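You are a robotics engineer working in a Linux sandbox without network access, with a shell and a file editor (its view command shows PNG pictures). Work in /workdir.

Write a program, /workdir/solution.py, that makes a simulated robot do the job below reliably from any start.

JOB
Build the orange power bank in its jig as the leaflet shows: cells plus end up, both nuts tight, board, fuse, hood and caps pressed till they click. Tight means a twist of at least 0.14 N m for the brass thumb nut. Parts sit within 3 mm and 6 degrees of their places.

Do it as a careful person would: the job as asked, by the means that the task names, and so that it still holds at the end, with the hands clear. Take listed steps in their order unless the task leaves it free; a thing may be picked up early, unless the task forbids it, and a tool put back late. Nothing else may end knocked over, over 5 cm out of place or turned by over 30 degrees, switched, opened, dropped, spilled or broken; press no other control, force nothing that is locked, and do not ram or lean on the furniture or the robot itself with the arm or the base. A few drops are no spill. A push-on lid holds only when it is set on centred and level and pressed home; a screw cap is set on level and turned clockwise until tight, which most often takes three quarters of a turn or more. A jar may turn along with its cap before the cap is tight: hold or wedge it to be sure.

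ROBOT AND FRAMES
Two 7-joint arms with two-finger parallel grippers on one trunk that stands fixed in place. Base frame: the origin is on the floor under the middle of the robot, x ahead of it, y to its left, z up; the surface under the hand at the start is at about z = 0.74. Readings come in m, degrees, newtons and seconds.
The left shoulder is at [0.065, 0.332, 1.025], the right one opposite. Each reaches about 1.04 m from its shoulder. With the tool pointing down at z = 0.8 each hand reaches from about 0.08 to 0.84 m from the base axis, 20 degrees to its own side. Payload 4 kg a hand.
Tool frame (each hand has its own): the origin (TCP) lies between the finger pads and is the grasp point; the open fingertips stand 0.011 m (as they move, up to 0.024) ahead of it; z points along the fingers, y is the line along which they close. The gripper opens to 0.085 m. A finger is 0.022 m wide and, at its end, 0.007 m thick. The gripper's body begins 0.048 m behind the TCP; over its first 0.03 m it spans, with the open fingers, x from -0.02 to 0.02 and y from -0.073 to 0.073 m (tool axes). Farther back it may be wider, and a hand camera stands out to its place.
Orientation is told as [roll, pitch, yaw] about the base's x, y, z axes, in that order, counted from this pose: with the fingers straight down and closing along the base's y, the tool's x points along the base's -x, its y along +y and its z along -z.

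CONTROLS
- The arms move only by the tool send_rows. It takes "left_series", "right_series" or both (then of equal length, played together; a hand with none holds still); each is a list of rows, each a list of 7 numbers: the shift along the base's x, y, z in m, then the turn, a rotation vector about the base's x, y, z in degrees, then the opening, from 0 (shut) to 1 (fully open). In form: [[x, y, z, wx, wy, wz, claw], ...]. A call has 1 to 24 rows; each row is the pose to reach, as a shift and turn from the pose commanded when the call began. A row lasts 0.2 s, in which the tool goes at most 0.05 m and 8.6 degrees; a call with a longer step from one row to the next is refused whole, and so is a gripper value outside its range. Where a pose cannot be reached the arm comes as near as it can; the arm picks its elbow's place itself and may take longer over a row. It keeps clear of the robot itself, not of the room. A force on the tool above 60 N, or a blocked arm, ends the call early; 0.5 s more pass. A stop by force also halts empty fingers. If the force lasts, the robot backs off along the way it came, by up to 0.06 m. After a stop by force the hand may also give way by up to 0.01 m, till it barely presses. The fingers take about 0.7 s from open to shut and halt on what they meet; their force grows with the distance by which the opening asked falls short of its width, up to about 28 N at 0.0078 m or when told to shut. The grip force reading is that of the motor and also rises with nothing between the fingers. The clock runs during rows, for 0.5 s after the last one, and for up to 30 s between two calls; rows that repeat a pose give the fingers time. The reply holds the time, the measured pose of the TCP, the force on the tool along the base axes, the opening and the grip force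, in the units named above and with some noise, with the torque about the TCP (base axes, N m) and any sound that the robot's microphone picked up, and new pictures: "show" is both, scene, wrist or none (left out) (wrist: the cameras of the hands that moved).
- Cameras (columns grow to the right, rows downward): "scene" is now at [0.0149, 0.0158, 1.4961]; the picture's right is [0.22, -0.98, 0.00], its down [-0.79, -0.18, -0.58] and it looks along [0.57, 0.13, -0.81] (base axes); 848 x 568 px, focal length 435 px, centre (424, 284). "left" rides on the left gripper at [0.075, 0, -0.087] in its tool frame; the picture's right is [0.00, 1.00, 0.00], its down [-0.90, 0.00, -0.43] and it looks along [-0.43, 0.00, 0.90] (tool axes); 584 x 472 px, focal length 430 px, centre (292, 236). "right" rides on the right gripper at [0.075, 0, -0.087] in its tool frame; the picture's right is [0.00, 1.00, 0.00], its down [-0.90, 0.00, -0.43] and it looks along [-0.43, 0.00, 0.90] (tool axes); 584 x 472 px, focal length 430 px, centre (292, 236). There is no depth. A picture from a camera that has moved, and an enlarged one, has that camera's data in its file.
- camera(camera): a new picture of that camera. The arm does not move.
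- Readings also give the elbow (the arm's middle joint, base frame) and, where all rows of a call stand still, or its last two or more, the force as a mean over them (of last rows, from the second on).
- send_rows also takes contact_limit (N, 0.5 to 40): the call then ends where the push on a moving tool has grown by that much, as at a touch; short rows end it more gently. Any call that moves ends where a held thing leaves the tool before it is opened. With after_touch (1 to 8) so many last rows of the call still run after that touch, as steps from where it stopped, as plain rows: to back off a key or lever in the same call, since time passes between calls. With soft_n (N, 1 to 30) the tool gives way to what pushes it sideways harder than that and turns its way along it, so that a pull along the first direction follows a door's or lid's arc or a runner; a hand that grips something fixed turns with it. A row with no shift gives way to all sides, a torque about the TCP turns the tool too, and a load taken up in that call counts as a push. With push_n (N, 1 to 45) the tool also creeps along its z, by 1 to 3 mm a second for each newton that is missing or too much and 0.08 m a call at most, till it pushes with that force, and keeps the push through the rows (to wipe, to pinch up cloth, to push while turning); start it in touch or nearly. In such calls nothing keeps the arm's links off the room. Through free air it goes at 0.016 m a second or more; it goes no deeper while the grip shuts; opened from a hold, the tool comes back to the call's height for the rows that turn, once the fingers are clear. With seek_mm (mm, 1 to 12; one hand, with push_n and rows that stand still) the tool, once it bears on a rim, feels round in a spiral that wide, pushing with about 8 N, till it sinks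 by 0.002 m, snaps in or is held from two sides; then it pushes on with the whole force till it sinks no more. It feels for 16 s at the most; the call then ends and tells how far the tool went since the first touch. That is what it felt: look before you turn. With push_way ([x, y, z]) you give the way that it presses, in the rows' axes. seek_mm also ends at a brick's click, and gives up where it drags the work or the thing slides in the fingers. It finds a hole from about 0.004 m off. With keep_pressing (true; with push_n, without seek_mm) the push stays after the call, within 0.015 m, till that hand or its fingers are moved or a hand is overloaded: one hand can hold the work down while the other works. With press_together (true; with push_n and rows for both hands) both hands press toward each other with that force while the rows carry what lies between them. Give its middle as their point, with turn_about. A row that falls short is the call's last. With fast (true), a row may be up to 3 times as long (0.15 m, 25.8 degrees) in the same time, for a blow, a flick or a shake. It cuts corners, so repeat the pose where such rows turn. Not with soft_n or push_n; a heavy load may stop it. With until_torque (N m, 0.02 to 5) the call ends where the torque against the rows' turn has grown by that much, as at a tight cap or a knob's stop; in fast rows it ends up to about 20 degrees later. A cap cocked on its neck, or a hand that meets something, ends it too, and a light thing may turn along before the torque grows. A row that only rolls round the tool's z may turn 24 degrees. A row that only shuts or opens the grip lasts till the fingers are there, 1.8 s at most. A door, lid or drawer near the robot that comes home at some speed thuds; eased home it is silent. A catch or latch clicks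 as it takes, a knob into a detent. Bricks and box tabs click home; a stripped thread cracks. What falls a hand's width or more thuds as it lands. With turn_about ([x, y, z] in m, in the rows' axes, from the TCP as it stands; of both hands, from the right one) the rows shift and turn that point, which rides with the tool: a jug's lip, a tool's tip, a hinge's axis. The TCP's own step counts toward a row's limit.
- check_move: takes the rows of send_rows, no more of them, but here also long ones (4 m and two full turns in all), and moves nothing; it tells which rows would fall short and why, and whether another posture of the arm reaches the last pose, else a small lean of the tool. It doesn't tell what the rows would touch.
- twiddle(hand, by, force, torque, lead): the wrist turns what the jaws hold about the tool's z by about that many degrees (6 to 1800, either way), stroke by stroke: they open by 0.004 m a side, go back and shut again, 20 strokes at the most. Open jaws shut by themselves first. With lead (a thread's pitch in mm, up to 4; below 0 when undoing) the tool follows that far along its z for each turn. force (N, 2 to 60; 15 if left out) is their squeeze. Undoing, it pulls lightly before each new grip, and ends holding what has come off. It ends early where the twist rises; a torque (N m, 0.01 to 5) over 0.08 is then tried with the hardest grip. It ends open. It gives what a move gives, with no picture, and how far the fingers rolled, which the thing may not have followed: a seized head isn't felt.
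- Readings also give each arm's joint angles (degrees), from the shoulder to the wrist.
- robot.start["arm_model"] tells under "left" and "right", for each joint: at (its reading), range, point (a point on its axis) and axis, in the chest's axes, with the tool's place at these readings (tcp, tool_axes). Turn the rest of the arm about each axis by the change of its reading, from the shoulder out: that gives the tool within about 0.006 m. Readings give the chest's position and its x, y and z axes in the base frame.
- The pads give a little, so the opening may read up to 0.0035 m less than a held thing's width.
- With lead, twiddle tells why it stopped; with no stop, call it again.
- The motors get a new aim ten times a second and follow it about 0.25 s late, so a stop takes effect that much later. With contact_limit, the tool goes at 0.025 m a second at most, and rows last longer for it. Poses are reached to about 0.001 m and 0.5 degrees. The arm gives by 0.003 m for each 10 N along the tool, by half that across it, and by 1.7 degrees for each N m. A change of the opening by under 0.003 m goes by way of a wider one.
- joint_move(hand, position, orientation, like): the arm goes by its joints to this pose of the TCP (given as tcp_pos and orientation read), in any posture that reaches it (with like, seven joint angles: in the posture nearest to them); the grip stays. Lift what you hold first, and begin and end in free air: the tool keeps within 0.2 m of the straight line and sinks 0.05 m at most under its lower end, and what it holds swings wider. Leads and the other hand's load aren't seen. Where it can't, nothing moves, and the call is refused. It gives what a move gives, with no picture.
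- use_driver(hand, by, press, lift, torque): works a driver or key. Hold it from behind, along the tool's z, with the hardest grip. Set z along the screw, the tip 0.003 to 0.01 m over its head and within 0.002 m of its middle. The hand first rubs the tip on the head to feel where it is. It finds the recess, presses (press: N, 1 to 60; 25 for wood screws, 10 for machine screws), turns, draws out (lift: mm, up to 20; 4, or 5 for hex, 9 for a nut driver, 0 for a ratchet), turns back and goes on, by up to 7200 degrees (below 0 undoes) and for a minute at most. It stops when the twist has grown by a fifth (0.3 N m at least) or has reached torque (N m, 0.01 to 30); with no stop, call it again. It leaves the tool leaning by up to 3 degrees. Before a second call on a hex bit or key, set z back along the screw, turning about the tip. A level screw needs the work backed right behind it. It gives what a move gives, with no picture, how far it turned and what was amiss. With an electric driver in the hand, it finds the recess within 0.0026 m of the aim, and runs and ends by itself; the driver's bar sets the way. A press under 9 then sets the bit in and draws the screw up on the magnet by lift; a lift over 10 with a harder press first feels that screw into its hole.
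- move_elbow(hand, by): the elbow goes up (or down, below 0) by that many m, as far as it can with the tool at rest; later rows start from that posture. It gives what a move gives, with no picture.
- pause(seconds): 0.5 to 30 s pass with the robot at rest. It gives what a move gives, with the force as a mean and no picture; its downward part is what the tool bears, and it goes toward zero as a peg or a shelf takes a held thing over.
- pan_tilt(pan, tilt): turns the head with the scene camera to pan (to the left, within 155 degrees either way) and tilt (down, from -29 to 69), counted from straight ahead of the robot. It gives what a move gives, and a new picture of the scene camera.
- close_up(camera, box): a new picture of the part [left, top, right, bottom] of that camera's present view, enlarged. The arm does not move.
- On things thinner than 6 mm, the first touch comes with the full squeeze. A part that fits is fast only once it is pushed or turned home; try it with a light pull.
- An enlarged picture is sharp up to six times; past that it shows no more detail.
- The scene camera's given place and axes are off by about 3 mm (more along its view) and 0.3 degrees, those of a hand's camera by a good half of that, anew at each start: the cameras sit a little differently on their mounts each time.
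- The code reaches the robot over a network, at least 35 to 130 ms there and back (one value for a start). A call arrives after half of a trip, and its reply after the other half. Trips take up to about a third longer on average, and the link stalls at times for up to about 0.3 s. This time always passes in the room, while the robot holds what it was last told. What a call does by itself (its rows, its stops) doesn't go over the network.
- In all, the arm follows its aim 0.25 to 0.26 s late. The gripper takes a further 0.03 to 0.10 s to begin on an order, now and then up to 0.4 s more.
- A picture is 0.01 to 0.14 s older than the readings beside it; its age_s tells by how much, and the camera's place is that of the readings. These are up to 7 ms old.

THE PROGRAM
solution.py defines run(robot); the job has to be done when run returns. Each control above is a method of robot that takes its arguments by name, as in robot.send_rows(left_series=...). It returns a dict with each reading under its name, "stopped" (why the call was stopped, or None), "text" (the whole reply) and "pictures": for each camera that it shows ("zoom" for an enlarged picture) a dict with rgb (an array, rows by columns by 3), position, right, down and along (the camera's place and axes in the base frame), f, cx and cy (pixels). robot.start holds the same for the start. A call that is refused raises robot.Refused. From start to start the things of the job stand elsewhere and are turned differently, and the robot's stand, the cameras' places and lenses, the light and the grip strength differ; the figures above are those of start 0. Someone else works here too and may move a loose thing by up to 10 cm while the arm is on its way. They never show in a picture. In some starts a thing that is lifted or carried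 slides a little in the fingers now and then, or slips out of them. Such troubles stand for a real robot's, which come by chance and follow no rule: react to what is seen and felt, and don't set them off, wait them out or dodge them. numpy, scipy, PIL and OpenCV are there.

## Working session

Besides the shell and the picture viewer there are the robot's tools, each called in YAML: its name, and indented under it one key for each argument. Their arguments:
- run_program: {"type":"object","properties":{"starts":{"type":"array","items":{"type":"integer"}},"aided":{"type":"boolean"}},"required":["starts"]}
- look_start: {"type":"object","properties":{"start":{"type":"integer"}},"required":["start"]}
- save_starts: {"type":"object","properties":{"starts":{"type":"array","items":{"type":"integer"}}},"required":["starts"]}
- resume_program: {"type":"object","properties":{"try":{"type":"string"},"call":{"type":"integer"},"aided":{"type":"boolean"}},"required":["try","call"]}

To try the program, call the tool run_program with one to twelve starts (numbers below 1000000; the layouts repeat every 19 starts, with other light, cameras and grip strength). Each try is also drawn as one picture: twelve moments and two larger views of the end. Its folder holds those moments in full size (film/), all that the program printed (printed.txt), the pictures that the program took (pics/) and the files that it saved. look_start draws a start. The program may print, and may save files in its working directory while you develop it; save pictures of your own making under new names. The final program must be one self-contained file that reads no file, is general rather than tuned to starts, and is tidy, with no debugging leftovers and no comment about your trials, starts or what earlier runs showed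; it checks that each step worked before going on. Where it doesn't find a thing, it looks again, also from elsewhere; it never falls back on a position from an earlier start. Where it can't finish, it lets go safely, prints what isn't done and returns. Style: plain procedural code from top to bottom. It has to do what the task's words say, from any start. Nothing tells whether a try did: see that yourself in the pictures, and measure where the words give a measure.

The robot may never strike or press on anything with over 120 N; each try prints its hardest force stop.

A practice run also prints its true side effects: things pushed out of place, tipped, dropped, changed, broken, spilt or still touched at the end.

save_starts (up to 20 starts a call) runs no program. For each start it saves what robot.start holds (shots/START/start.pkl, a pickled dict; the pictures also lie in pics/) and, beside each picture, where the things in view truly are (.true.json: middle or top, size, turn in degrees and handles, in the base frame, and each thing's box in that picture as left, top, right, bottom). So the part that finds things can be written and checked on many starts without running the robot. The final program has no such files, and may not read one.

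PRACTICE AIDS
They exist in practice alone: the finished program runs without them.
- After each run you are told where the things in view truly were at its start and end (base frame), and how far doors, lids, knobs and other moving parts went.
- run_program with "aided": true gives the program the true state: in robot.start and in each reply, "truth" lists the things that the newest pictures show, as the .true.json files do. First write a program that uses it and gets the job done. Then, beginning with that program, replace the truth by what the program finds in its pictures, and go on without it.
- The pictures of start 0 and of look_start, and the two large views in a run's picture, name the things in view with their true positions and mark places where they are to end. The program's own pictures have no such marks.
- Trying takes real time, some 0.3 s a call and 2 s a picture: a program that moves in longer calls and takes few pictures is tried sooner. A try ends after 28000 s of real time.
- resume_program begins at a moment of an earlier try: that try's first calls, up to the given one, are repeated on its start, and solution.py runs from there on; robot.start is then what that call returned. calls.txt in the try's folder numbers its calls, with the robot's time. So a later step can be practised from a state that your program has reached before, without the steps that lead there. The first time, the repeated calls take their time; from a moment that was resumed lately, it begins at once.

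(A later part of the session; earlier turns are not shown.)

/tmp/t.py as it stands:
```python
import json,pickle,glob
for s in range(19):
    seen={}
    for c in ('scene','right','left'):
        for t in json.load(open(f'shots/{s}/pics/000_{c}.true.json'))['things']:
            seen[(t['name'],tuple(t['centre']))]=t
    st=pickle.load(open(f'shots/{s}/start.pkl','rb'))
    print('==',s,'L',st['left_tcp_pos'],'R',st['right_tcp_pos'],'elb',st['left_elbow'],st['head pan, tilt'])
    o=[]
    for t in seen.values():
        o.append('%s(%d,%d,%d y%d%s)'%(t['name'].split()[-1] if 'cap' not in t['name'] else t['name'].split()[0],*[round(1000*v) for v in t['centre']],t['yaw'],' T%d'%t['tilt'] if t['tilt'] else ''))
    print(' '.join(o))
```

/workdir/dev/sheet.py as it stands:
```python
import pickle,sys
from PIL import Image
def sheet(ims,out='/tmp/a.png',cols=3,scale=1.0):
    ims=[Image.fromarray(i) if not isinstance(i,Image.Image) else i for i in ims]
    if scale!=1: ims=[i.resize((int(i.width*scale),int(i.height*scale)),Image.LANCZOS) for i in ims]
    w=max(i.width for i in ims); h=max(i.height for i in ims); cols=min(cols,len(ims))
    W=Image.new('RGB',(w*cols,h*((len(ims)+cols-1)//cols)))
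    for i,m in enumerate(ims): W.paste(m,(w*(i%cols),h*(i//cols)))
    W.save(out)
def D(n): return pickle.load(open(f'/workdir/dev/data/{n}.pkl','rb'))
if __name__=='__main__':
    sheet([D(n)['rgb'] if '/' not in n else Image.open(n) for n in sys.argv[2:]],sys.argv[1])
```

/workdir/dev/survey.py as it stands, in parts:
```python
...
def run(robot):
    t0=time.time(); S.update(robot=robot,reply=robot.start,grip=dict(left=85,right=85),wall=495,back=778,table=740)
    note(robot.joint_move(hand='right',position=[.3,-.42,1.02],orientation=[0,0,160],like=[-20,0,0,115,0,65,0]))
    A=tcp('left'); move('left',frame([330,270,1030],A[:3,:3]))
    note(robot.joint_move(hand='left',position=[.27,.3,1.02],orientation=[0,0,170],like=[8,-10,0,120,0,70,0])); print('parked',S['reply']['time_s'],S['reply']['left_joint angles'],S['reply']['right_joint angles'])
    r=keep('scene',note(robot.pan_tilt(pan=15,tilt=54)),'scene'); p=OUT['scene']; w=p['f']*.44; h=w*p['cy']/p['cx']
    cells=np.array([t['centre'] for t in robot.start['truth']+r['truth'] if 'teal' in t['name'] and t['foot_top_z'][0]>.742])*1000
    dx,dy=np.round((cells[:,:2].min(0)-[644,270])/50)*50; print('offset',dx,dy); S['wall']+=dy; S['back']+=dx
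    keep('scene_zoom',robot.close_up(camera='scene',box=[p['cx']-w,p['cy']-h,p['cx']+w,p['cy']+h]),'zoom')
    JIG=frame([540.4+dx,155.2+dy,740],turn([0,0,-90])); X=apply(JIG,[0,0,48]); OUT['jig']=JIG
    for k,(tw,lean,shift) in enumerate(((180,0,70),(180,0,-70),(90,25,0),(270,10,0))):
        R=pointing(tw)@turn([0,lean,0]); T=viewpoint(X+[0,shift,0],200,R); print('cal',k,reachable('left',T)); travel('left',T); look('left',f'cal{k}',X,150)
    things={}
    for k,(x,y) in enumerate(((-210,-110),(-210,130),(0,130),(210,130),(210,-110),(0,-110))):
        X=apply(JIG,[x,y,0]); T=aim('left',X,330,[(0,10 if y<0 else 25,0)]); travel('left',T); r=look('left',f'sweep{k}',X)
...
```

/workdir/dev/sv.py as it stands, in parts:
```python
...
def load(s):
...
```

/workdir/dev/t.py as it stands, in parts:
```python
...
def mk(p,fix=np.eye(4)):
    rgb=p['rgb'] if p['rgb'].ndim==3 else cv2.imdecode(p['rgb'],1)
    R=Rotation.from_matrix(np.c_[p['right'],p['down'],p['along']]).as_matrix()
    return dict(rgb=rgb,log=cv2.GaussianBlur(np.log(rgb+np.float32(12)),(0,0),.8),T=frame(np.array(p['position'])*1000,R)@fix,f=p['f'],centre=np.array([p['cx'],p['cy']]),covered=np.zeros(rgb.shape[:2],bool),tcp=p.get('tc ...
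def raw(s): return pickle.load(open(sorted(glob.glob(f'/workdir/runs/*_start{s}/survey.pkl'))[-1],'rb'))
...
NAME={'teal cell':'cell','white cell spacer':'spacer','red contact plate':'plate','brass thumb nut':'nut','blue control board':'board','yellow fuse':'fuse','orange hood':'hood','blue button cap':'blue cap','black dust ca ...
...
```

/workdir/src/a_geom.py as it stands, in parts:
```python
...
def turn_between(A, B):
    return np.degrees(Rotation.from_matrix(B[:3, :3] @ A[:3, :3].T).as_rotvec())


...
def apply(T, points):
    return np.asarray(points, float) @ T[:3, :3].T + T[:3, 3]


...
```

View /workdir/start0/pics/000_scene.png

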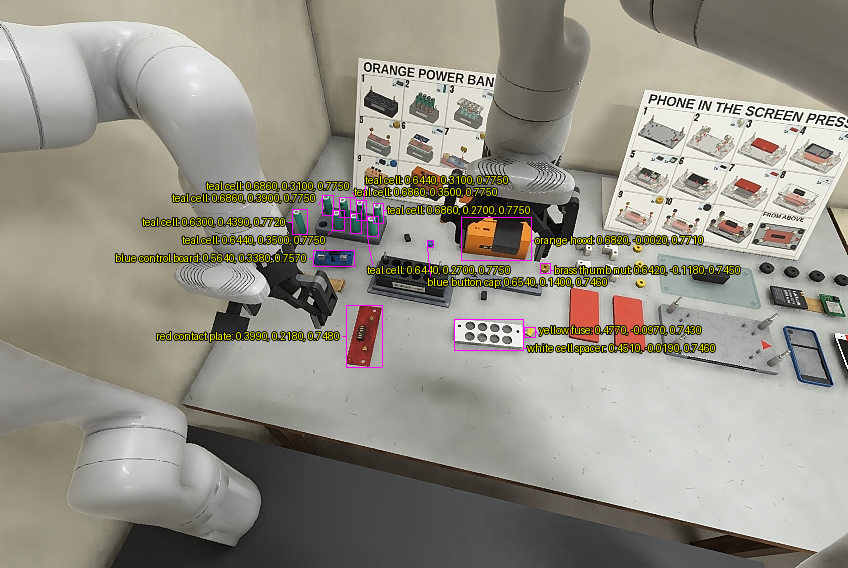

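```bash
cd /workdir/dev; cat > l1.py <<'E'
from t import *
for s in range(19,38):
    O=raw(s); J=O['jig']; out=[]; rack=0
    for t in sorted(O['things'],key=lambda t:t['name']):
        k=NAME[t['name']]; c=apply(inv(J),np.array(t['centre'])*1000)
        if k=='cell' and t['foot_top_z'][0]>.742 and t['tilt']<3: rack+=1; continue
        out.append(f"{k.replace(' cap','')[:5]}({c[0]:.0f},{c[1]:.0f},{c[2]:.0f}|{(t['yaw']+90+180)%360-180:.0f}"+(f"/{t['tilt']:.0f}" if t['tilt']>2 else '')+")")
    print(s,(J[:2,3]-[540.4,155.2]).round(),rack,' '.join(out))
E
python l1.py; python - <<'E'
import sys; sys.path.insert(0,'/workdir/dev')
from t import *
O=raw(21); print(O['things'][0]); print([k for k in O])
sheet([mk(O[f'sweep{i}'])['rgb'] for i in range(6)])
E
```

```text
19 [0. 0.] 7 blue(15,114,6|28) board(-183,24,17|11) nut(30,198,5|172) nut(273,102,5|-80) hood(157,142,31|4) plate(-63,-141,8|-85) cell(-284,90,32|-112) space(174,-89,6|6) fuse(252,-63,3|70/90)
20 [50. 50.] 7 blue(105,73,6|-81) board(-166,32,17|-5) nut(117,115,5|-56) nut(-46,148,5|-41) hood(231,101,31|-12) plate(30,-120,8|55) cell(-139,-116,32|14) space(185,-81,6|-1) fuse(233,-21,3|-14/90)
21 [50. 50.] 8 blue(44,99,6|-130) board(-112,-97,8|-7) nut(-6,138,5|-37) nut(-61,63,5|22) hood(155,135,31|-176) plate(61,-130,8|156) space(232,-74,6|4) fuse(342,-83,3|139/90)
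22 [0. 0.] 8 blue(84,83,6|-134) board(-189,38,17|-5) nut(-11,114,5|-146) nut(215,-38,5|-92) hood(182,131,31|-105) plate(-43,-182,8|131) space(217,-113,6|-2) fuse(258,127,3|-96/90)
23 [0. 0.] 8 blue(-44,73,6|130) board(-189,24,17|-1) nut(46,123,5|105) nut(171,16,5|10) hood(193,143,31|167) plate(-9,-153,8|-150) space(181,-77,6|33) fuse(290,-59,3|-77/90)
24 [50.  0.] 8 blue(48,93,6|51) board(-154,37,16|7/10) nut(145,-5,5|154) nut(0,138,5|34) hood(176,96,31|0) plate(-153,-158,8|15) space(110,-133,6|35) fuse(303,-49,3|141/90)
25 [0. 0.] 8 black(113,16,6|40) blue(28,84,6|102) board(-184,30,17|3) nut(-23,96,5|105) nut(172,199,5|57) hood(135,115,31|-164) plate(-241,-60,15|154/20) space(176,-134,6|-19) fuse(221,-49,3|160/90)
26 [ 50. 100.] 7 blue(326,19,14|108) board(-171,39,17|3) nut(-33,95,5|155) nut(93,76,5|-130) hood(104,153,31|12) plate(-119,-183,8|83) cell(-278,5,32|151) space(90,-157,6|28) fuse(18,56,3|16/90)
27 [0. 0.] 8 blue(99,32,7|95/90) board(-237,11,14|0/18) nut(294,49,5|-95) nut(307,98,5|23) hood(201,135,31|-105) plate(-9,-142,8|-12) space(214,-98,6|23) fuse(173,-13,3|31/90)
28 [  0. 100.] 8 blue(283,-17,6|-77) board(-234,8,14|3/17) nut(207,140,5|-19) nut(292,120,5|113) hood(103,135,31|88) plate(-13,-140,8|105) space(180,-110,6|11) fuse(15,87,3|-22/90)
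29 [0. 0.] 7 blue(136,-43,6|-116) board(-170,32,17|1) nut(-64,179,5|119) nut(262,202,5|-67) hood(123,154,31|-33) plate(-158,-129,8|-171) cell(-279,29,32|-160) space(70,-131,6|35) fuse(-23,90,3|123/90)
30 [0. 0.] 8 blue(130,113,6|117) board(-183,45,17|6) nut(80,156,5|-103) nut(52,64,5|-20) hood(245,162,31|-13) plate(-228,-76,14|72/13) space(190,-40,6|2) fuse(218,-78,3|-19/90)
31 [0. 0.] 7 blue(281,-10,6|46) board(-195,34,17|6) nut(-28,112,5|37) nut(166,195,5|-113) hood(53,145,31|75) plate(-39,-161,8|121) cell(-295,-4,32|141) space(176,-133,6|-9) fuse(227,-54,3|123/90)
32 [0. 0.] 8 black(64,-77,6|14) blue(-34,114,6|165) board(-234,42,15|-4/9) nut(-99,201,5|-102) nut(-74,92,5|-23) hood(61,145,31|78) plate(-44,-152,8|167) space(200,-35,6|14) fuse(162,-31,11|83/21)
33 [50.  0.] 7 black(234,-116,13|-106) blue(-43,114,6|-29) board(-241,10,14|0/18) nut(-8,179,5|127) nut(149,5,5|-102) hood(213,153,31|-137) plate(-161,-174,8|101) cell(-257,81,32|44) space(196,-127,6|0) fuse(295,-1,3|-153/90)
34 [0. 0.] 8 blue(134,-25,6|-145) board(-223,33,16|16/10) nut(48,121,5|-65) nut(101,187,5|84) hood(242,129,31|175) plate(-39,-231,8|-1) space(91,-114,6|-9) fuse(-21,91,3|-53/90)
35 [50. 50.] 8 blue(157,-103,6|-75) board(-167,32,17|0) nut(-17,104,5|115) nut(58,176,5|27) hood(168,115,31|-167) plate(-170,-78,14|-132/5) space(88,-161,6|-6) fuse(-74,80,3|85/90)
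36 [0. 0.] 8 blue(115,-0,6|-81) board(-237,19,15|-6/8) nut(49,94,5|-60) nut(-19,151,5|-158) hood(238,108,31|-2) plate(-183,-163,8|-59) space(72,-150,6|25) fuse(130,-47,3|-104/90)
37 [0. 0.] 8 blue(283,5,6|169) board(-209,30,17|4) nut(49,124,5|-16) nut(-60,88,5|-154) hood(206,133,31|-130) plate(-134,-210,8|-157) space(122,-99,6|19) fuse(181,-207,3|-146/90)
{'name': 'teal cell', 'centre': [0.736, 0.44, 0.775], 'size': [0.018, 0.018, 0.065], 'yaw': -130.0, 'tilt': 0, 'foot_top_z': [0.743, 0.808]}
['scene', 'scene_zoom', 'jig', 'cal0', 'cal1', 'cal2', 'cal3', 'sweep0', 'sweep1', 'sweep2', 'sweep3', 'sweep4', 'sweep5', 'things', 'part13_0', 'part13_1', 'part8_0', 'part8_1', 'part14_0', 'part14_1', 'part9_0', 'part15_0', 'part15_1', 'part10_0', 'part10_1', 'part11_0', 'part11_1', 'part12_0', 'rcal0', 'rcal1', 'rcal2', 'rcal3']
```

View /tmp/a.png

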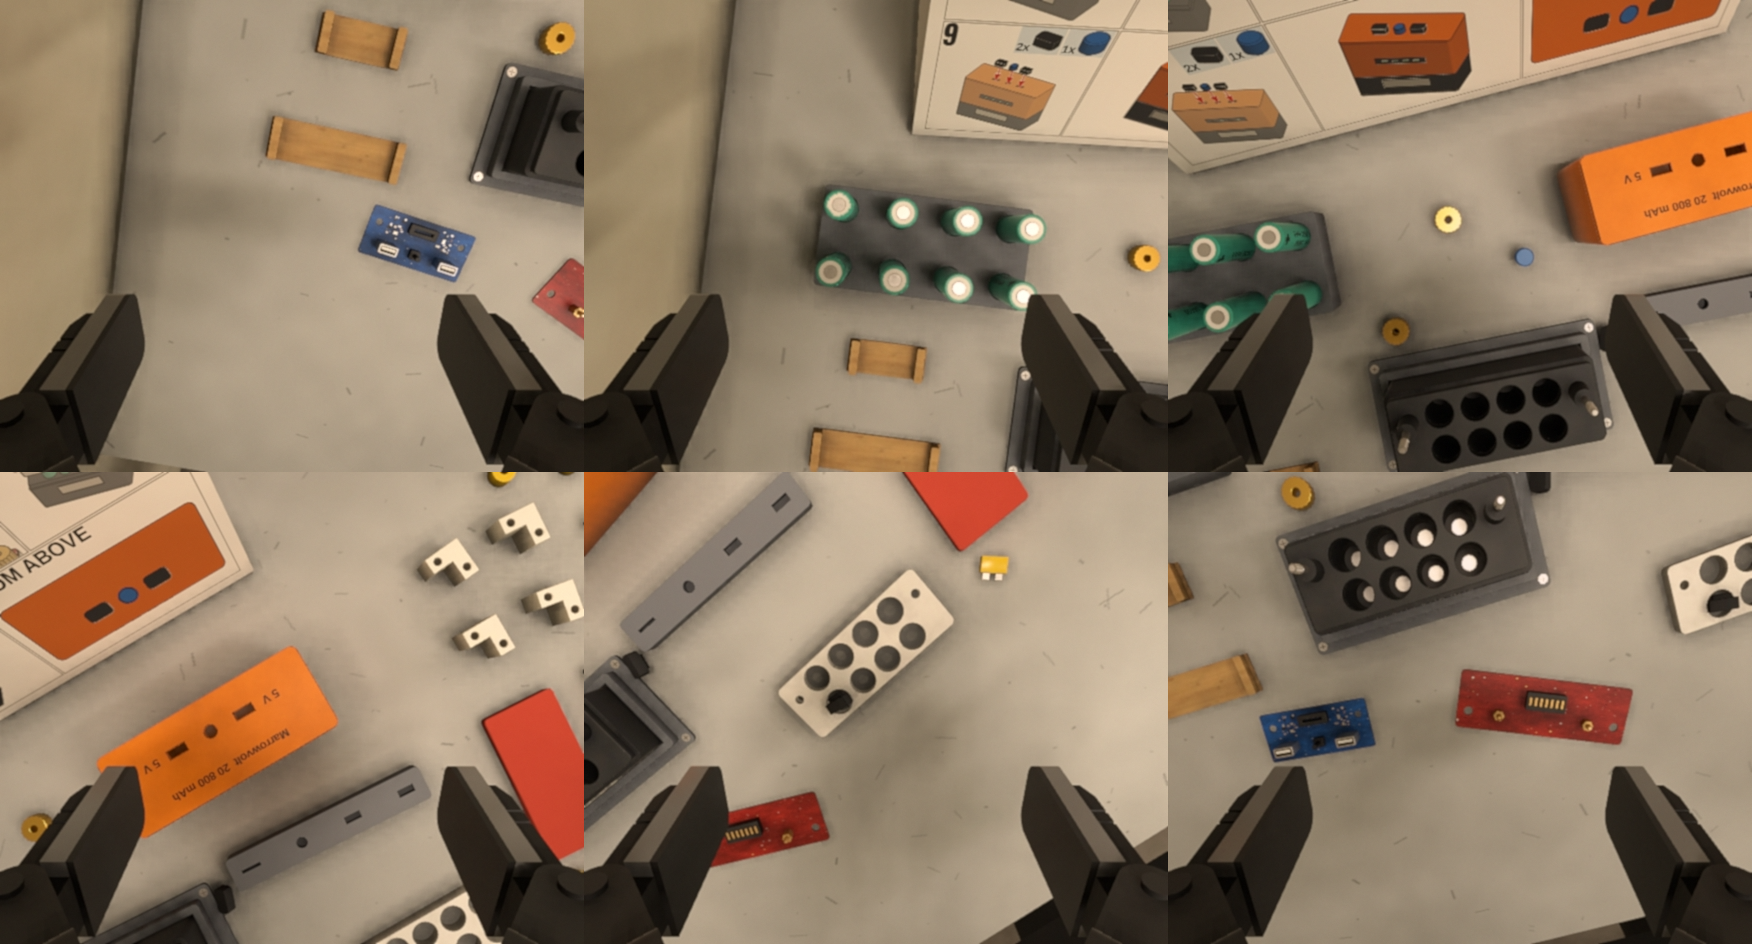

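```bash
cd /workdir/runs; ls 021_start0 019_start0; for r in 012 013 014 015 016 017 018 019 020 021; do echo "== $r"; wc -l ${r}_start0/printed.txt; done; cut -c1-230 021_start0/printed.txt | head -60
```

```text
019_start0:
calls.txt
film
film.png
pics
printed.txt
solution.py

021_start0:
calls.txt
film
film.png
pics
printed.txt
solution.py
== 012
29 012_start0/printed.txt
== 013
10 013_start0/printed.txt
== 014
21 014_start0/printed.txt
== 015
29 015_start0/printed.txt
== 016
48 016_start0/printed.txt
== 017
33 017_start0/printed.txt
== 018
20 018_start0/printed.txt
== 019
33 019_start0/printed.txt
== 020
25 020_start0/printed.txt
== 021
41 021_start0/printed.txt
hood t=490.2 p=[683.7  -3.  801. ] e=[ 1.2 -1.1  0.5] o=[-0.1, 0.1, 94.1] F=[-0.6, -0.1, 0.6] T=[-0.01, 0.0, 0.0] op=57.9 gf=27.6
  above1 t=497.8 p=[540.5 155.4 904. ] e=[ 0.1  0.2 -0.5] o=[0.1, 0.0, 90.0] F=[0.3, 0.4, -1.6] T=[-0.02, 0.0, 0.01] op=57.9 gf=28.2
  > heard: snap | stopped in row 2 (left hand): the force on the tool changed by as much as was asked; the commanded pose now lies on the row's line, as far along as the tool got
  in t=501.3 p=[539.7 154.4 843. ] e=[-0.7 -0.8  6.5] o=[-0.2, 0.1, 90.0] F=[1.0, -0.1, -1.3] T=[-0.15, 0.13, -0.01] op=57.9 gf=27.7
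   TRUE orange hood [0.54, 0.155, 0.814] -90.0 0 [0.782, 0.845]
   TRUE orange hood [0.54, 0.155, 0.814] -90.0 0 [0.782, 0.845]
black t=513.5 p=[539.1   1.7 769.6] e=[ 0.1  0.2 -0. ] o=[0.2, 0.0, -174.1] F=[-0.2, -1.1, -0.6] T=[0.05, -0.02, -0.02] op=11.8 gf=27.8
  above3 t=524.2 p=[532.4 131.5 880.4] e=[0.  0.3 0.8] o=[-0.2, 0.1, 89.9] F=[-0.2, -0.2, 0.7] T=[-0.08, 0.02, 0.01] op=11.8 gf=27.9
  > stopped in row 1 (left hand): the force on the tool changed by as much as was asked; the commanded pose now lies on the row's line, as far along as the tool got
  in t=525.5 p=[532.1 130.7 872.1] e=[-0.3 -0.5  6.5] o=[0.1, 0.0, 89.9] F=[0.4, -0.4, 0.6] T=[0.02, 0.02, -0.03] op=11.8 gf=27.3
   TRUE blue button cap [0.654, 0.14, 0.746] -62.0 0 [0.74, 0.751]
   TRUE black dust cap [0.532, 0.131, 0.849] 90.0 0 [0.843, 0.854]
   TRUE black dust cap [0.659, 0.194, 0.746] -148.0 0 [0.74, 0.752]
  > stopped in row 1 (left hand): the force on the tool changed by as much as was asked; the commanded pose now lies on the row's line, as far along as the tool got
push10 t=526.9 p=[532.4 130.5 872.1] e=[ 0.  -0.7  6.5] o=[0.1, 0.0, 89.9] F=[-0.5, -0.4, 1.0] T=[-0.01, 0.01, 0.01] op=11.8 gf=28.2
  > heard: snap
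push16 t=527.8 p=[532.4 130.9 870.7] e=[ 0.  -0.3  5.1] o=[0.0, 0.1, 89.9] F=[-2.6, 1.7, 10.7] T=[0.06, 0.11, 0.03] op=11.8 gf=28.3
black t=541.1 p=[658.8 194.7 770.1] e=[-0.2  0.7  0.5] o=[-0.1, 0.1, -147.9] F=[0.2, 0.0, 0.0] T=[0.01, 0.03, 0.03] op=12.0 gf=27.8
  above3 t=552.5 p=[532.8 179.6 878.8] e=[ 0.4  0.4 -0.8] o=[0.0, -0.1, 90.1] F=[0.5, -0.4, -0.3] T=[-0.02, 0.01, 0.0] op=12.0 gf=28.3
  > stopped in row 1 (left hand): the force on the tool changed by as much as was asked; the commanded pose now lies on the row's line, as far along as the tool got
  in t=553.8 p=[532.8 179.7 872.1] e=[0.4 0.5 6.5] o=[0.1, -0.1, 90.1] F=[-1.2, -0.2, -0.1] T=[0.01, -0.02, -0.02] op=12.0 gf=27.7
   TRUE blue button cap [0.654, 0.14, 0.746] -62.0 0 [0.74, 0.751]
   TRUE black dust cap [0.532, 0.131, 0.847] 90.0 0 [0.842, 0.853]
   TRUE black dust cap [0.533, 0.18, 0.849] 90.0 0 [0.843, 0.854]
  > stopped in row 1 (left hand): the force on the tool changed by as much as was asked; the commanded pose now lies on the row's line, as far along as the tool got
push10 t=555.1 p=[532.8 179.7 872. ] e=[0.4 0.5 6.4] o=[0.1, -0.1, 90.1] F=[-0.6, -0.3, 0.8] T=[0.06, 0.04, -0.03] op=12.0 gf=28.0
  > heard: snap
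push16 t=556.0 p=[532.5 179.4 870.9] e=[0.1 0.2 5.3] o=[0.0, 0.0, 90.1] F=[-3.2, 1.7, 12.0] T=[0.03, 0.12, 0.04] op=12.0 gf=27.7
blue t=565.8 p=[654.4 140.8 769.8] e=[-0.1  0.5  0.2] o=[-0.1, 0.0, 90.0] F=[-0.8, 0.1, -0.3] T=[0.0, 0.04, 0.01] op=14.0 gf=27.7
  above1 t=571.6 p=[532.4 155.5 879.1] e=[-0.   0.3 -0.5] o=[0.1, 0.0, 90.1] F=[0.0, 0.4, -0.3] T=[-0.05, 0.01, 0.0] op=14.0 gf=28.3
  > stopped in row 1 (left hand): the force on the tool changed by as much as was asked; the commanded pose now lies on the row's line, as far along as the tool got
  in t=572.9 p=[532.8 155.5 872.7] e=[0.4 0.3 7.1] o=[0.1, 0.0, 90.1] F=[0.6, 0.5, 1.9] T=[-0.01, 0.0, 0.0] op=14.0 gf=27.5
   TRUE blue button cap [0.533, 0.155, 0.849] -62.0 0 [0.843, 0.854]
   TRUE black dust cap [0.532, 0.131, 0.847] 90.0 0 [0.842, 0.853]
   TRUE black dust cap [0.532, 0.179, 0.847] 90.0 0 [0.842, 0.853]
  > heard: snap | stopped in row 1 (left hand): the force on the tool changed by as much as was asked; the commanded pose now lies on the row's line, as far along as the tool got
push10 t=574.3 p=[532.4 155.8 871.5] e=[-0.   0.6  5.9] o=[-0.1, 0.0, 90.1] F=[0.5, -0.2, 1.2] T=[-0.02, 0.01, -0.05] op=14.0 gf=28.5
   TRUE orange hood [0.54, 0.155, 0.814] -90.0 0 [0.782, 0.845]
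   TRUE blue button cap [0.532, 0.155, 0.847] -62.0 0 [0.842, 0.853]
   TRUE black dust cap [0.532, 0.131, 0.847] 90.0 0 [0.842, 0.853]
   TRUE black dust cap [0.532, 0.179, 0.847] 90.0 0 [0.842, 0.853]
```

```bash
cd /workdir/dev; python - <<'E'
from t import *
O=raw(21)
for n in ('sweep0','part8_0','cal0','rcal0'):
    p=mk(O[n]); D=inv(p['tcp']@MOUNT)@p['T']; print(n,D[:3,3],turn_between(np.eye(4),D),p['f'],p['centre'],p['rgb'].shape)
for s in range(19,38):
    L,R,T=pickle.load(open(f'sv/cal{s}.pkl','rb')); print(s,(T[:3,3]-raw(s)['jig'][:3,3]).round(1),end='; ')
E
```

```text
sweep0 [ 0.08  0.84 -0.18] [-0.   -0.04  0.13] 430.3 [292. 236.] (472, 584, 3)
part8_0 [ 0.11 -0.02  0.72] [-0.11 -0.03  0.04] 672.6 [292.  231.4] (472, 584, 3)
cal0 [-0.06  0.69 -0.41] [ 0.03 -0.02  0.11] 650.9 [142.3 232.7] (472, 584, 3)
rcal0 [-0.31  0.08  4.11] [-0.38 -0.06  0.07] 623.1 [422.9 168.3] (472, 584, 3)
19 [-0.3 -0.2  0.2]; 20 [ 0.1 -0.6 -0.3]; 21 [-0.9 -0.2 -0. ]; 22 [-0.4 -0.3 -0.3]; 23 [ 0.   0.5 -0.4]; 24 [-0.8 -0.3 -0.2]; 25 [-0.6 -0.5 -1.4]; 26 [-0.4  0.2 -0.4]; 27 [-0.9 -0.1 -0.5]; 28 [-0.8 -0.4 -0.1]; 29 [ 0.1 -0.5 -0.5]; 30 [-0.7 -0.2 -0.4]; 31 [-0.8 -0.3 -0.2]; 32 [-0.8  0.2 -1.2]; 33 [-0.9  0.2  0.3]; 34 [-0.7 -0.1 -0.1]; 35 [-0.8 -0.3 -0.3]; 36 [ 0.1 -0.5 -0.7]; 37 [-0.4 -0.3 -0.7]; 
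```

```bash
cd /workdir/runs; cat 017_start0/solution.py; cut -c1-200 017_start0/printed.txt | tail -14; cat 018_start0/solution.py; cut -c1-260 018_start0/printed.txt | tail -12
```

```text
import sys,os; sys.path.insert(0,'/workdir/dev')
from b2 import *
h='left'
def run(robot):
    init(robot); st(h,'start')
    c=apply(JIG,[-57,9,0])
    for j in range(2):
        roll(h,90+42,26); go(h,Z(c[0],c[1],842.8,90+42),grip=26); r=call(h,[[0]*7]*4); st(h,'shut')
        for i in range(1,13):
            r=roll(h,132-7*i,0,hold=3); st(h,f's{i}')
            if i%4==0:
                print([(t['yaw'],t['foot_top_z']) for t in snap(h,apply(tcp(h),[0,0,20]),80)['truth'] if 'nut' in t['name']][:1])
s2 t=417.9 p=[549.1 212.  842.3] e=[-0.3 -0.2 -0.5] o=[-0.2, 0.0, 118.3] F=[0.2, -2.1, 0.4] T=[-0.04, 0.03, 0.07] op=19.3 gf=27.9
s3 t=419.5 p=[549.3 212.7 842.3] e=[-0.1  0.5 -0.5] o=[0.2, 0.0, 110.7] F=[0.4, -0.4, -0.6] T=[-0.02, 0.02, 0.11] op=19.9 gf=27.9
s4 t=421.1 p=[549.3 213.  842.2] e=[-0.1  0.8 -0.6] o=[0.1, -0.1, 104.1] F=[0.2, 0.5, 0.0] T=[0.02, -0.01, 0.05] op=19.9 gf=28.5
[(60.0, [0.815, 0.825])]
s5 t=422.9 p=[549.4 212.4 842.3] e=[-0.   0.2 -0.5] o=[0.0, -0.1, 97.1] F=[0.6, -0.6, 0.4] T=[0.0, 0.01, 0.06] op=19.4 gf=28.0
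s6 t=424.5 p=[549.4 212.7 842.3] e=[-0.   0.5 -0.5] o=[0.0, -0.1, 89.9] F=[-0.2, 0.4, -0.4] T=[-0.05, -0.04, 0.12] op=19.4 gf=28.1
s7 t=426.1 p=[549.4 212.6 842.3] e=[-0.   0.4 -0.5] o=[-0.1, -0.1, 83.1] F=[-0.1, -0.1, -0.7] T=[-0.04, -0.05, 0.11] op=20.1 gf=27.9
s8 t=427.7 p=[549.5 212.7 842.3] e=[ 0.1  0.5 -0.5] o=[-0.1, -0.2, 76.0] F=[0.2, 1.2, 0.0] T=[-0.02, -0.04, 0.08] op=20.1 gf=28.0
[(59.0, [0.815, 0.825])]
s9 t=429.7 p=[549.4 212.1 842.3] e=[-0.  -0.1 -0.5] o=[-0.1, -0.2, 69.0] F=[0.2, -0.2, -0.5] T=[-0.01, -0.02, 0.15] op=19.6 gf=27.8
s10 t=431.3 p=[549.6 212.4 842.2] e=[ 0.2  0.2 -0.6] o=[0.1, 0.0, 61.8] F=[-0.3, 0.7, 0.0] T=[-0.04, 0.04, 0.2] op=20.2 gf=27.6
s11 t=432.9 p=[549.8 212.6 842.2] e=[ 0.4  0.4 -0.6] o=[0.0, 0.0, 55.2] F=[0.4, 0.3, -0.1] T=[0.0, -0.03, 0.09] op=20.2 gf=28.3
s12 t=434.6 p=[549.  211.7 842.3] e=[-0.4 -0.5 -0.5] o=[-0.1, -0.1, 47.7] F=[-1.6, -0.5, 0.3] T=[-0.03, -0.02, 0.06] op=19.6 gf=27.7
[(58.0, [0.815, 0.825])]
import sys,os; sys.path.insert(0,'/workdir/dev')
from b2 import *
h='left'
def nut(): print('   nut',[(t['yaw'],t['foot_top_z']) for t in snap(h,apply(tcp(h),[0,0,20]),80)['truth'] if 'nut' in t['name']][:1])
def run(robot):
    init(robot); st(h,'start')
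    c=apply(JIG,[-57,9,0])
    def ready(yaw,z=841.5):
        go(h,grip=26); roll(h,yaw,26); fine(h,Z(c[0],c[1],z,yaw))
    for tq in (0.15,0.2,0.3):
        ready(110)
        r=note(robot.twiddle(hand=h,by=50,force=28,torque=tq,lead=0.8)); st(h,f'tw{tq}'); nut()
    for tq in (0.15,0.2,0.3):
        ready(132); r=roll(h,48,0,step=8,until_torque=tq); st(h,f'roll{tq}'); nut()
    ready(132); r=roll(h,48,0,step=23); st(h,f'rollfast'); nut()
tw0.3 t=433.1 p=[549.3 212.2 841.8] e=[-0.1  0.   0.3] o=[0.0, -0.2, 59.7] F=[-0.3, -0.7, -0.9] T=[0.01, -0.02, 0.01] op=30.9 gf=0.0
   nut [(63.0, [0.815, 0.825])]
  > stopped in row 3 (left hand): the torque grew by the amount asked; the commanded pose is now the measured one
roll0.15 t=441.6 p=[548.8 212.6 840.6] e=[-0.6  0.4 -0.9] o=[0.0, 0.0, 130.0] F=[-1.0, 1.2, -0.1] T=[-0.03, 0.09, -0.12] op=20.0 gf=27.7
   nut [(64.0, [0.815, 0.825])]
  > stopped in row 4 (left hand): the torque grew by the amount asked; the commanded pose is now the measured one
roll0.2 t=448.9 p=[549.5 212.2 841.5] e=[0.1 0.  0. ] o=[0.1, 0.0, 120.3] F=[-0.5, 0.3, 0.3] T=[0.0, 0.02, -0.14] op=19.4 gf=27.5
   nut [(64.0, [0.815, 0.825])]
roll0.3 t=460.1 p=[549.6 212.1 841.3] e=[ 0.2 -0.1 -0.2] o=[-0.1, -0.1, 48.0] F=[-1.8, 0.8, -0.2] T=[0.0, 0.0, 0.07] op=19.7 gf=27.7
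   nut [(62.0, [0.815, 0.825])]
rollfast t=468.5 p=[550.1 212.2 841.2] e=[ 0.7  0.  -0.3] o=[0.0, 0.1, 48.1] F=[0.3, 0.7, -0.6] T=[0.03, -0.03, 0.01] op=19.3 gf=27.4
   nut [(59.0, [0.815, 0.825])]
```

```bash
cd /workdir/runs; cat 020_start0/solution.py; cut -c1-200 020_start0/printed.txt | grep -v TRUE; cut -c1-170 019_start0/printed.txt | grep -v TRUE | head -12
```

```text
import sys,os; sys.path.insert(0,'/workdir/dev')
from b2 import *
h='left'
def press(x,y,z,f,yaw=90):
    P=J(x,y,z+24.2,yaw); go(h,up(P,25),grip=0); go(h,up(P,3)); fine(h,up(P,3),.6,2)
    for ff in f:
        r=go(h,up(P,-6),contact_limit=ff); st(h,f'press{ff}')
    go(h,up(P,40))
def q(h): print(h,S['r'][h+'_joint angles'],S['r'][h+'_elbow'])
def run(robot):
    init(robot); q('right')
    F=frame([478.0,-94.3,742.75],turn([0,0,-19.9])@turn([90,0,0]))
    gr=frame([0,-2.75+.8+24.3,6.5-11],np.array([[0,0,1],[1,0,0],[0,-1,0]]).T*[1,-1,1])@frame(R=turn([0,0,180]))
    G=F@gr
    jmove('right',up(G,130)); q('right'); grasp('right',G,28,130,'fuse'); snap('right',apply(tcp('right'),[0,0,22]),45,'fuse_r')
    H=frame([420,50,920],turn([0,0,180]))
    go('right',Z(420,-50,940,180)); q('right'); go('right',Z(420,-50,940,90)); q('right')
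    go('right',H@gr); st('right','present'); q('right'); H=tcp('right')@inv(gr)
    gl=frame([0,0,6+24.4],DOWN)@frame(R=turn([0,0,0]))
    go(h,up(H@gl,60),grip=14); q(h); truth(snap(h,H[:3,3],50,'fuse_l0'),'fuse'); snap('right',H[:3,3],70,'fuse_r0')
    go(h,up(H@gl,10)); go(h,H@gl,contact_limit=4); fine(h,H@gl); snap('right',H[:3,3],70,'fuse_r1'); go(h,grip=0); st(h,'take'); st('right')
    go('right',grip=30); go('right',tcp('right')@frame([0,0,-100])); truth(snap(h,apply(tcp(h),[0,0,25]),45,'fuse_l1'),'fuse')
    P=JIG@frame([0,11,83+6.5+4.5+2])@frame(R=turn([0,0,180]))@gl; over(h,P,950); place(h,P,10,4); truth(snap(h,apply(tcp(h),[0,0,25]),60,'fuse_at'),'fuse')
    for ff in (8,14,20): go(h,up(P,-10),contact_limit=ff); st(h,f'push{ff}')
    go(h,grip=12); go(h,up(P,30)); truth(snap(h,apply(JIG,[0,11,95]),80,'fuse_in'),'fuse','board')
    press(0,11,83+6.5+11.5,(10,20)); truth(snap(h,apply(JIG,[0,11,95]),80,'fuse_pr'),'fuse','board')
right [5.7, -12.8, -1.3, 116.7, -0.5, 76.0, -96.5] [-0.0322, -0.3441, 1.4349]
right [28.5, 32.3, -1.8, 91.8, 1.3, 56.2, 39.4] [0.2608, -0.2278, 1.3818]
fuse t=432.1 p=[479.3 -90.6 764.9] e=[-0.2 -0.5 -0.2] o=[0.2, -0.3, -109.9] F=[-0.4, -0.1, 0.4] T=[0.01, 0.02, 0.0] op=18.7 gf=27.8
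right [48.3, 25.7, 15.0, 94.3, -7.3, 60.7, -31.3] [0.1889, -0.1968, 1.4054]
right [62.6, 28.2, 37.4, 95.0, -18.9, 63.0, -109.8] [0.1594, -0.1549, 1.3934]
present t=441.9 p=[420.3  27.9 915.6] e=[0.3 0.3 0.1] o=[-14.3, -89.9, 104.6] F=[0.2, -0.5, -0.1] T=[0.0, -0.02, 0.0] op=18.7 gf=27.9
right [-12.5, 66.0, -27.3, 119.0, -90.1, 65.1, 2.2] [0.4328, -0.419, 1.2019]
left [32.8, 22.4, -7.3, 85.6, 2.8, 72.3, -40.5] [0.1945, 0.2491, 1.415]
take t=450.2 p=[420.3  50.4 951. ] e=[0.1 0.1 0.5] o=[0.0, 0.0, -179.8] F=[-0.5, -1.6, 0.4] T=[-0.02, 0.02, 0.02] op=5.3 gf=25.6
 t=450.2 p=[420.4  28.  915.6] e=[0.4 0.4 0.1] o=[-5.2, -89.8, 95.6] F=[0.1, 1.0, 0.0] T=[0.03, -0.02, 0.0] op=18.7 gf=28.0
  above3 t=461.8 p=[551.7 155.  867.1] e=[ 0.3 -0.2  0.7] o=[0.2, 0.1, 90.2] F=[-0.2, -0.5, -0.2] T=[0.0, -0.02, -0.01] op=5.3 gf=26.4
  > heard: snap | stopped in row 1 (left hand): the force on the tool changed by as much as was asked; the commanded pose now lies on the row's line, as far along as the tool got
  in t=463.1 p=[551.5 154.9 860.8] e=[ 0.1 -0.3  4.4] o=[-0.2, 0.1, 90.2] F=[1.0, 0.1, 0.4] T=[0.02, -0.07, 0.0] op=5.3 gf=25.9
push8 t=464.1 p=[551.7 155.1 860.7] e=[ 0.3 -0.1  4.3] o=[0.1, 0.3, 89.7] F=[-0.7, -0.7, 7.3] T=[0.0, 0.0, 0.04] op=5.3 gf=25.6
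push14 t=464.9 p=[551.9 154.8 860.7] e=[ 0.5 -0.4  4.3] o=[0.1, -0.2, 90.1] F=[-5.3, 1.1, 13.2] T=[0.02, 0.16, -0.01] op=5.3 gf=25.9
push20 t=465.9 p=[551.7 154.9 860.6] e=[ 0.3 -0.3  4.2] o=[-0.5, 0.2, 90.1] F=[-1.9, 0.6, 20.5] T=[0.08, 0.08, 0.0] op=5.3 gf=26.1
press10 t=472.2 p=[552.2 154.7 864.9] e=[ 0.8 -0.5  5.7] o=[-0.3, 0.2, 90.2] F=[-0.9, 1.3, 7.1] T=[0.01, 0.01, -0.02] op=0.2 gf=18.3
press20 t=473.0 p=[552.3 154.5 864.6] e=[ 0.9 -0.7  5.4] o=[-0.3, -0.1, 89.7] F=[-1.2, 0.1, 16.1] T=[0.06, 0.0, 0.05] op=0.2 gf=17.9
board t=396.4 p=[561.  313.7 778.1] e=[-0.1  0.3 -0.3] o=[0.2, 0.1, 100.9] F=[-0.5, 0.0, 0.0] T=[0.0, 0.0, 0.04] op=7.1 gf=27.7
  above3 t=405.3 p=[531.8 131.2 859.9] e=[-0.6 -0.   0. ] o=[0.5, -0.1, 89.8] F=[-0.4, 0.3, 0.6] T=[0.01, 0.03, -0.03] op=7.1 gf=28.1
  > heard: snap | stopped in row 1 (left hand): the force on the tool changed by as much as was asked; the commanded pose now lies on the row's line, as far along as the 
  in t=406.6 p=[532.6 131.4 852. ] e=[0.2 0.2 4.1] o=[0.0, 0.1, 89.9] F=[-0.3, 1.1, 0.3] T=[-0.04, -0.02, -0.01] op=7.1 gf=28.1
  > stopped in row 1 (left hand): the force on the tool changed by as much as was asked; the commanded pose now lies on the row's line, as far along as the tool got
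press8 t=413.7 p=[551.9 155.1 854.1] e=[ 0.5 -0.1  7.4] o=[-0.3, 0.1, 90.0] F=[0.4, -0.1, -0.1] T=[0.06, -0.01, -0.01] op=0.0 gf=22.4
press15 t=414.6 p=[551.9 155.1 853.9] e=[ 0.5 -0.1  7.2] o=[-0.2, 0.0, 90.0] F=[-1.2, -1.0, 13.0] T=[-0.05, 0.03, 0.02] op=0.0 gf=22.2
press25 t=415.5 p=[551.9 155.1 853.9] e=[ 0.5 -0.1  7.2] o=[-0.4, 0.0, 90.0] F=[-3.4, 0.9, 23.5] T=[0.01, 0.15, 0.02] op=0.0 gf=22.4
press35 t=416.4 p=[552.1 155.  853.8] e=[ 0.7 -0.2  7.1] o=[-0.1, 0.0, 90.0] F=[-6.1, 2.4, 37.0] T=[-0.03, 0.23, 0.02] op=0.0 gf=18.3
1.0
fuse t=427.8 p=[479.  -90.5 765.3] e=[-0.5 -0.4  0.2] o=[0.2, 0.1, 70.2] F=[-0.1, 0.6, 0.8] T=[-0.01, 0.01, 0.02] op=18.8 gf=28.1
solution.py:22: UserWarning: Gimbal lock detected. Setting third angle to zero since it is not possible to uniquely determine all angles.
```

```bash
cd /workdir/runs; cat 016_start0/solution.py; cut -c1-170 016_start0/printed.txt | grep -v TRUE | awk 'NR<6||NR>22' | head -30;  cut -c1-330 018_start0/printed.txt | head -8; cut -c1-250 014_start0/printed.txt | grep -v TRUE| head -12
```

```text
import sys,os; sys.path.insert(0,'/workdir/dev')
from b2 import *
h='left'
def roll(yaw,grip,pos=None,step=23,pre=None,**kw):
    A=tcp(h); T=Z(0,0,0,yaw); w=turn_between(A,T); n=int(np.ceil(abs(w[2])/step))
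    z=A[:3,2]; a=w@z
    rows=[[0,0,0,0,0,0,grip/85]]+[[0,0,0,*(z*a*i/n),grip/85] for i in range(1,n+1)]
    return call(h,rows,**kw)
def run(robot):
    init(robot); st(h,'start')
    c=apply(JIG,[-57,9,0]); z=845.7
    for i in range(30):
        roll(90+42,26)
        zz=max(z-0.23*i,818.5+24.3)
        go(h,Z(c[0],c[1],zz,90+42),grip=26)
        r=roll(90-42,0,until_torque=0.1); st(h,f's{i}')
        if i%4==3 or r['stopped']: truth(snap(h,apply(tcp(h),[0,0,20]),80,f'nut_tw{i}'),'nut')
        if r['stopped']: break
    for i in range(6):
        zt=tcp(h)[:3,2]
        r=call(h,[[0,0,0,*(zt*1.5*k),0] for k in (1,2,2,2,2)]); st(h,'tq')
start t=236.1 p=[549.4 212.1 845.6] e=[0. 0. 0.] o=[0.2, 0.0, 89.9] F=[-1.5, 0.7, 0.1] T=[-0.01, -0.06, 0.02] op=19.6 gf=27.2
s0 t=240.8 p=[548.7 210.7 845.3] e=[-0.7 -1.5 -0.4] o=[0.2, -0.3, 47.5] F=[-2.6, 0.1, 2.0] T=[0.07, 0.1, 0.0] op=19.9 gf=27.7
s1 t=246.4 p=[548.9 212.5 845.1] e=[-0.5  0.3 -0.4] o=[-0.2, -0.2, 47.9] F=[-0.7, 1.0, -0.2] T=[0.05, -0.08, -0.01] op=20.1 gf=27.7
s2 t=251.5 p=[549.9 211.8 845.2] e=[ 0.5 -0.4 -0. ] o=[0.4, -0.4, 47.8] F=[-1.9, -1.0, -0.1] T=[0.02, 0.08, 0.02] op=19.9 gf=27.7
s3 t=256.4 p=[549.7 212.4 845. ] e=[ 0.3  0.2 -0. ] o=[0.2, -0.4, 47.9] F=[-1.3, -1.5, 0.5] T=[-0.02, -0.06, -0.04] op=19.5 gf=27.7
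s21 t=352.8 p=[549.8 211.9 843.1] e=[ 0.4 -0.3  0.3] o=[0.5, 0.2, 47.9] F=[-3.3, 0.4, 0.4] T=[0.04, 0.08, 0.04] op=19.9 gf=27.8
s22 t=357.7 p=[548.5 212.6 842.5] e=[-0.9  0.4 -0.3] o=[0.3, 0.0, 47.6] F=[-0.5, -1.8, -0.4] T=[-0.06, -0.06, 0.05] op=19.6 gf=27.9
s23 t=362.6 p=[549.2 211.8 843.3] e=[-0.2 -0.4  0.5] o=[0.0, 0.2, 47.8] F=[-2.5, -1.3, 0.4] T=[0.03, 0.11, 0.02] op=20.1 gf=28.1
s24 t=367.7 p=[549.2 211.7 842.9] e=[-0.2 -0.5  0.1] o=[0.0, 0.1, 48.0] F=[-3.7, -1.0, 0.7] T=[0.04, 0.08, -0.03] op=20.2 gf=27.6
  > stopped in row 5 (left hand): the torque grew by the amount asked; the commanded pose is now the measured one
s25 t=372.6 p=[548.7 212.7 842.4] e=[-0.7  0.5 -0.4] o=[0.3, -0.8, 72.1] F=[0.8, 0.1, 0.3] T=[-0.04, 0.06, -0.07] op=19.6 gf=28.0
tq t=374.3 p=[548.8 212.7 842.4] e=[-0.6  0.5 -0.4] o=[0.4, -0.8, 69.4] F=[0.0, -0.6, -0.9] T=[0.03, 0.01, 0.06] op=19.6 gf=27.9
tq t=375.9 p=[548.9 212.7 842.4] e=[-0.5  0.5 -0.4] o=[0.3, -0.8, 66.4] F=[0.5, 0.4, 0.2] T=[0.04, -0.02, 0.04] op=19.6 gf=27.4
tq t=377.5 p=[548.5 212.9 842.4] e=[-0.9  0.7 -0.4] o=[0.3, -0.9, 63.3] F=[1.5, 0.6, 0.3] T=[0.02, -0.08, 0.08] op=19.6 gf=27.7
tq t=379.1 p=[548.6 212.7 842.4] e=[-0.8  0.5 -0.4] o=[0.2, -0.9, 60.2] F=[0.5, -0.1, 0.6] T=[0.02, 0.0, 0.06] op=19.6 gf=27.5
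tq t=380.7 p=[548.8 212.8 842.4] e=[-0.6  0.6 -0.4] o=[0.5, -0.6, 57.3] F=[0.1, 0.1, 2.8] T=[-0.02, -0.03, 0.06] op=19.6 gf=27.9
tq t=382.3 p=[548.8 212.7 842.4] e=[-0.6  0.5 -0.4] o=[0.4, -0.7, 54.4] F=[0.5, 0.2, 0.7] T=[0.03, -0.01, 0.12] op=19.6 gf=27.4
start t=385.9 p=[548.8 212.  842.6] e=[0. 0. 0.] o=[0.2, -0.8, 53.5] F=[0.6, 0.3, 0.1] T=[-0.02, 0.02, 0.1] op=19.5 gf=28.3
  > fingers rolled: 1.0 | strokes: 2 | stopped: the twist at the wrist rose to the torque asked for
tw0.15 t=403.3 p=[549.3 211.  841.7] e=[-0.1 -1.2  0.2] o=[-0.1, -0.2, 102.0] F=[0.3, -0.2, -0.5] T=[0.04, 0.0, 0.02] op=30.8 gf=0.0
   nut [(71.0, [0.815, 0.825])]
  > fingers rolled: 2.0 | strokes: 2 | stopped: the twist at the wrist rose to the torque asked for
tw0.2 t=420.9 p=[549.3 211.2 841.2] e=[-0.1 -1.  -0.3] o=[-0.1, 0.2, 94.8] F=[0.4, 0.4, 0.7] T=[0.0, 0.04, 0.0] op=30.2 gf=0.1
   nut [(67.0, [0.815, 0.825])]
  > fingers rolled: 50.0 | strokes: 1
start t=125.6 p=[644.7 349.5 895.8] e=[0. 0. 0.] o=[0.0, 0.2, 89.9] F=[-0.1, 0.5, -1.2] T=[0.0, -0.04, 0.01] op=17.8 gf=28.3
  above3 t=132.9 p=[528.3 167.3 867.5] e=[-0.1  0.1  0.7] o=[0.0, 0.1, 89.9] F=[-0.2, 0.1, -0.1] T=[0.0, 0.0, 0.03] op=17.8 gf=27.6
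  in t=134.5 p=[528.2 166.6 841.5] e=[-0.2 -0.6 -0.3] o=[0.0, 0.1, 89.9] F=[-0.1, -0.1, -0.3] T=[-0.02, -0.02, 0.05] op=17.8 gf=27.5
cell7 t=142.7 p=[630.3 431.6 810.1] e=[ 0.3 -1.1 -0.4] o=[-0.1, -15.1, 90.4] F=[-0.5, -1.2, 1.1] T=[-0.02, 0.0, 0.02] op=18.1 gf=27.4
  above1 t=148.8 p=[528.6 184.9 861.6] e=[ 0.2 -0.   0.6] o=[-0.2, -15.0, 90.0] F=[0.8, 0.0, -0.9] T=[0.0, -0.01, 0.01] op=18.1 gf=28.3
  in t=150.2 p=[527.3 184.5 841.4] e=[-1.1 -0.4  1.4] o=[0.0, -14.9, 90.4] F=[1.8, 0.3, -0.4] T=[0.03, -0.15, 0.01] op=18.1 gf=27.1
spacer t=169.8 p=[452.  -18.9 764.7] e=[ 0.  -0.1  0.4] o=[0.3, 0.2, -83.8] F=[0.8, 0.1, 3.2] T=[0.0, -0.06, -0.03] op=48.6 gf=27.3
  above3 t=176.9 p=[541.2 155.4 850.3] e=[0.8 0.2 1. ] o=[0.2, -0.2, -90.0] F=[0.6, -0.4, -0.8] T=[-0.01, 0.0, -0.02] op=48.6 gf=28.0
  > stopped in row 1 (left hand): the force on the tool changed by as much as was asked; the commanded pose now lies on the row's line, as far along as the tool got
  in t=178.9 p=[540.8 155.3 826.6] e=[0.4 0.1 7.3] o=[0.1, 0.3, -90.0] F=[-1.4, 0.0, 0.3] T=[0.02, -0.01, 0.03] op=48.6 gf=27.8
```

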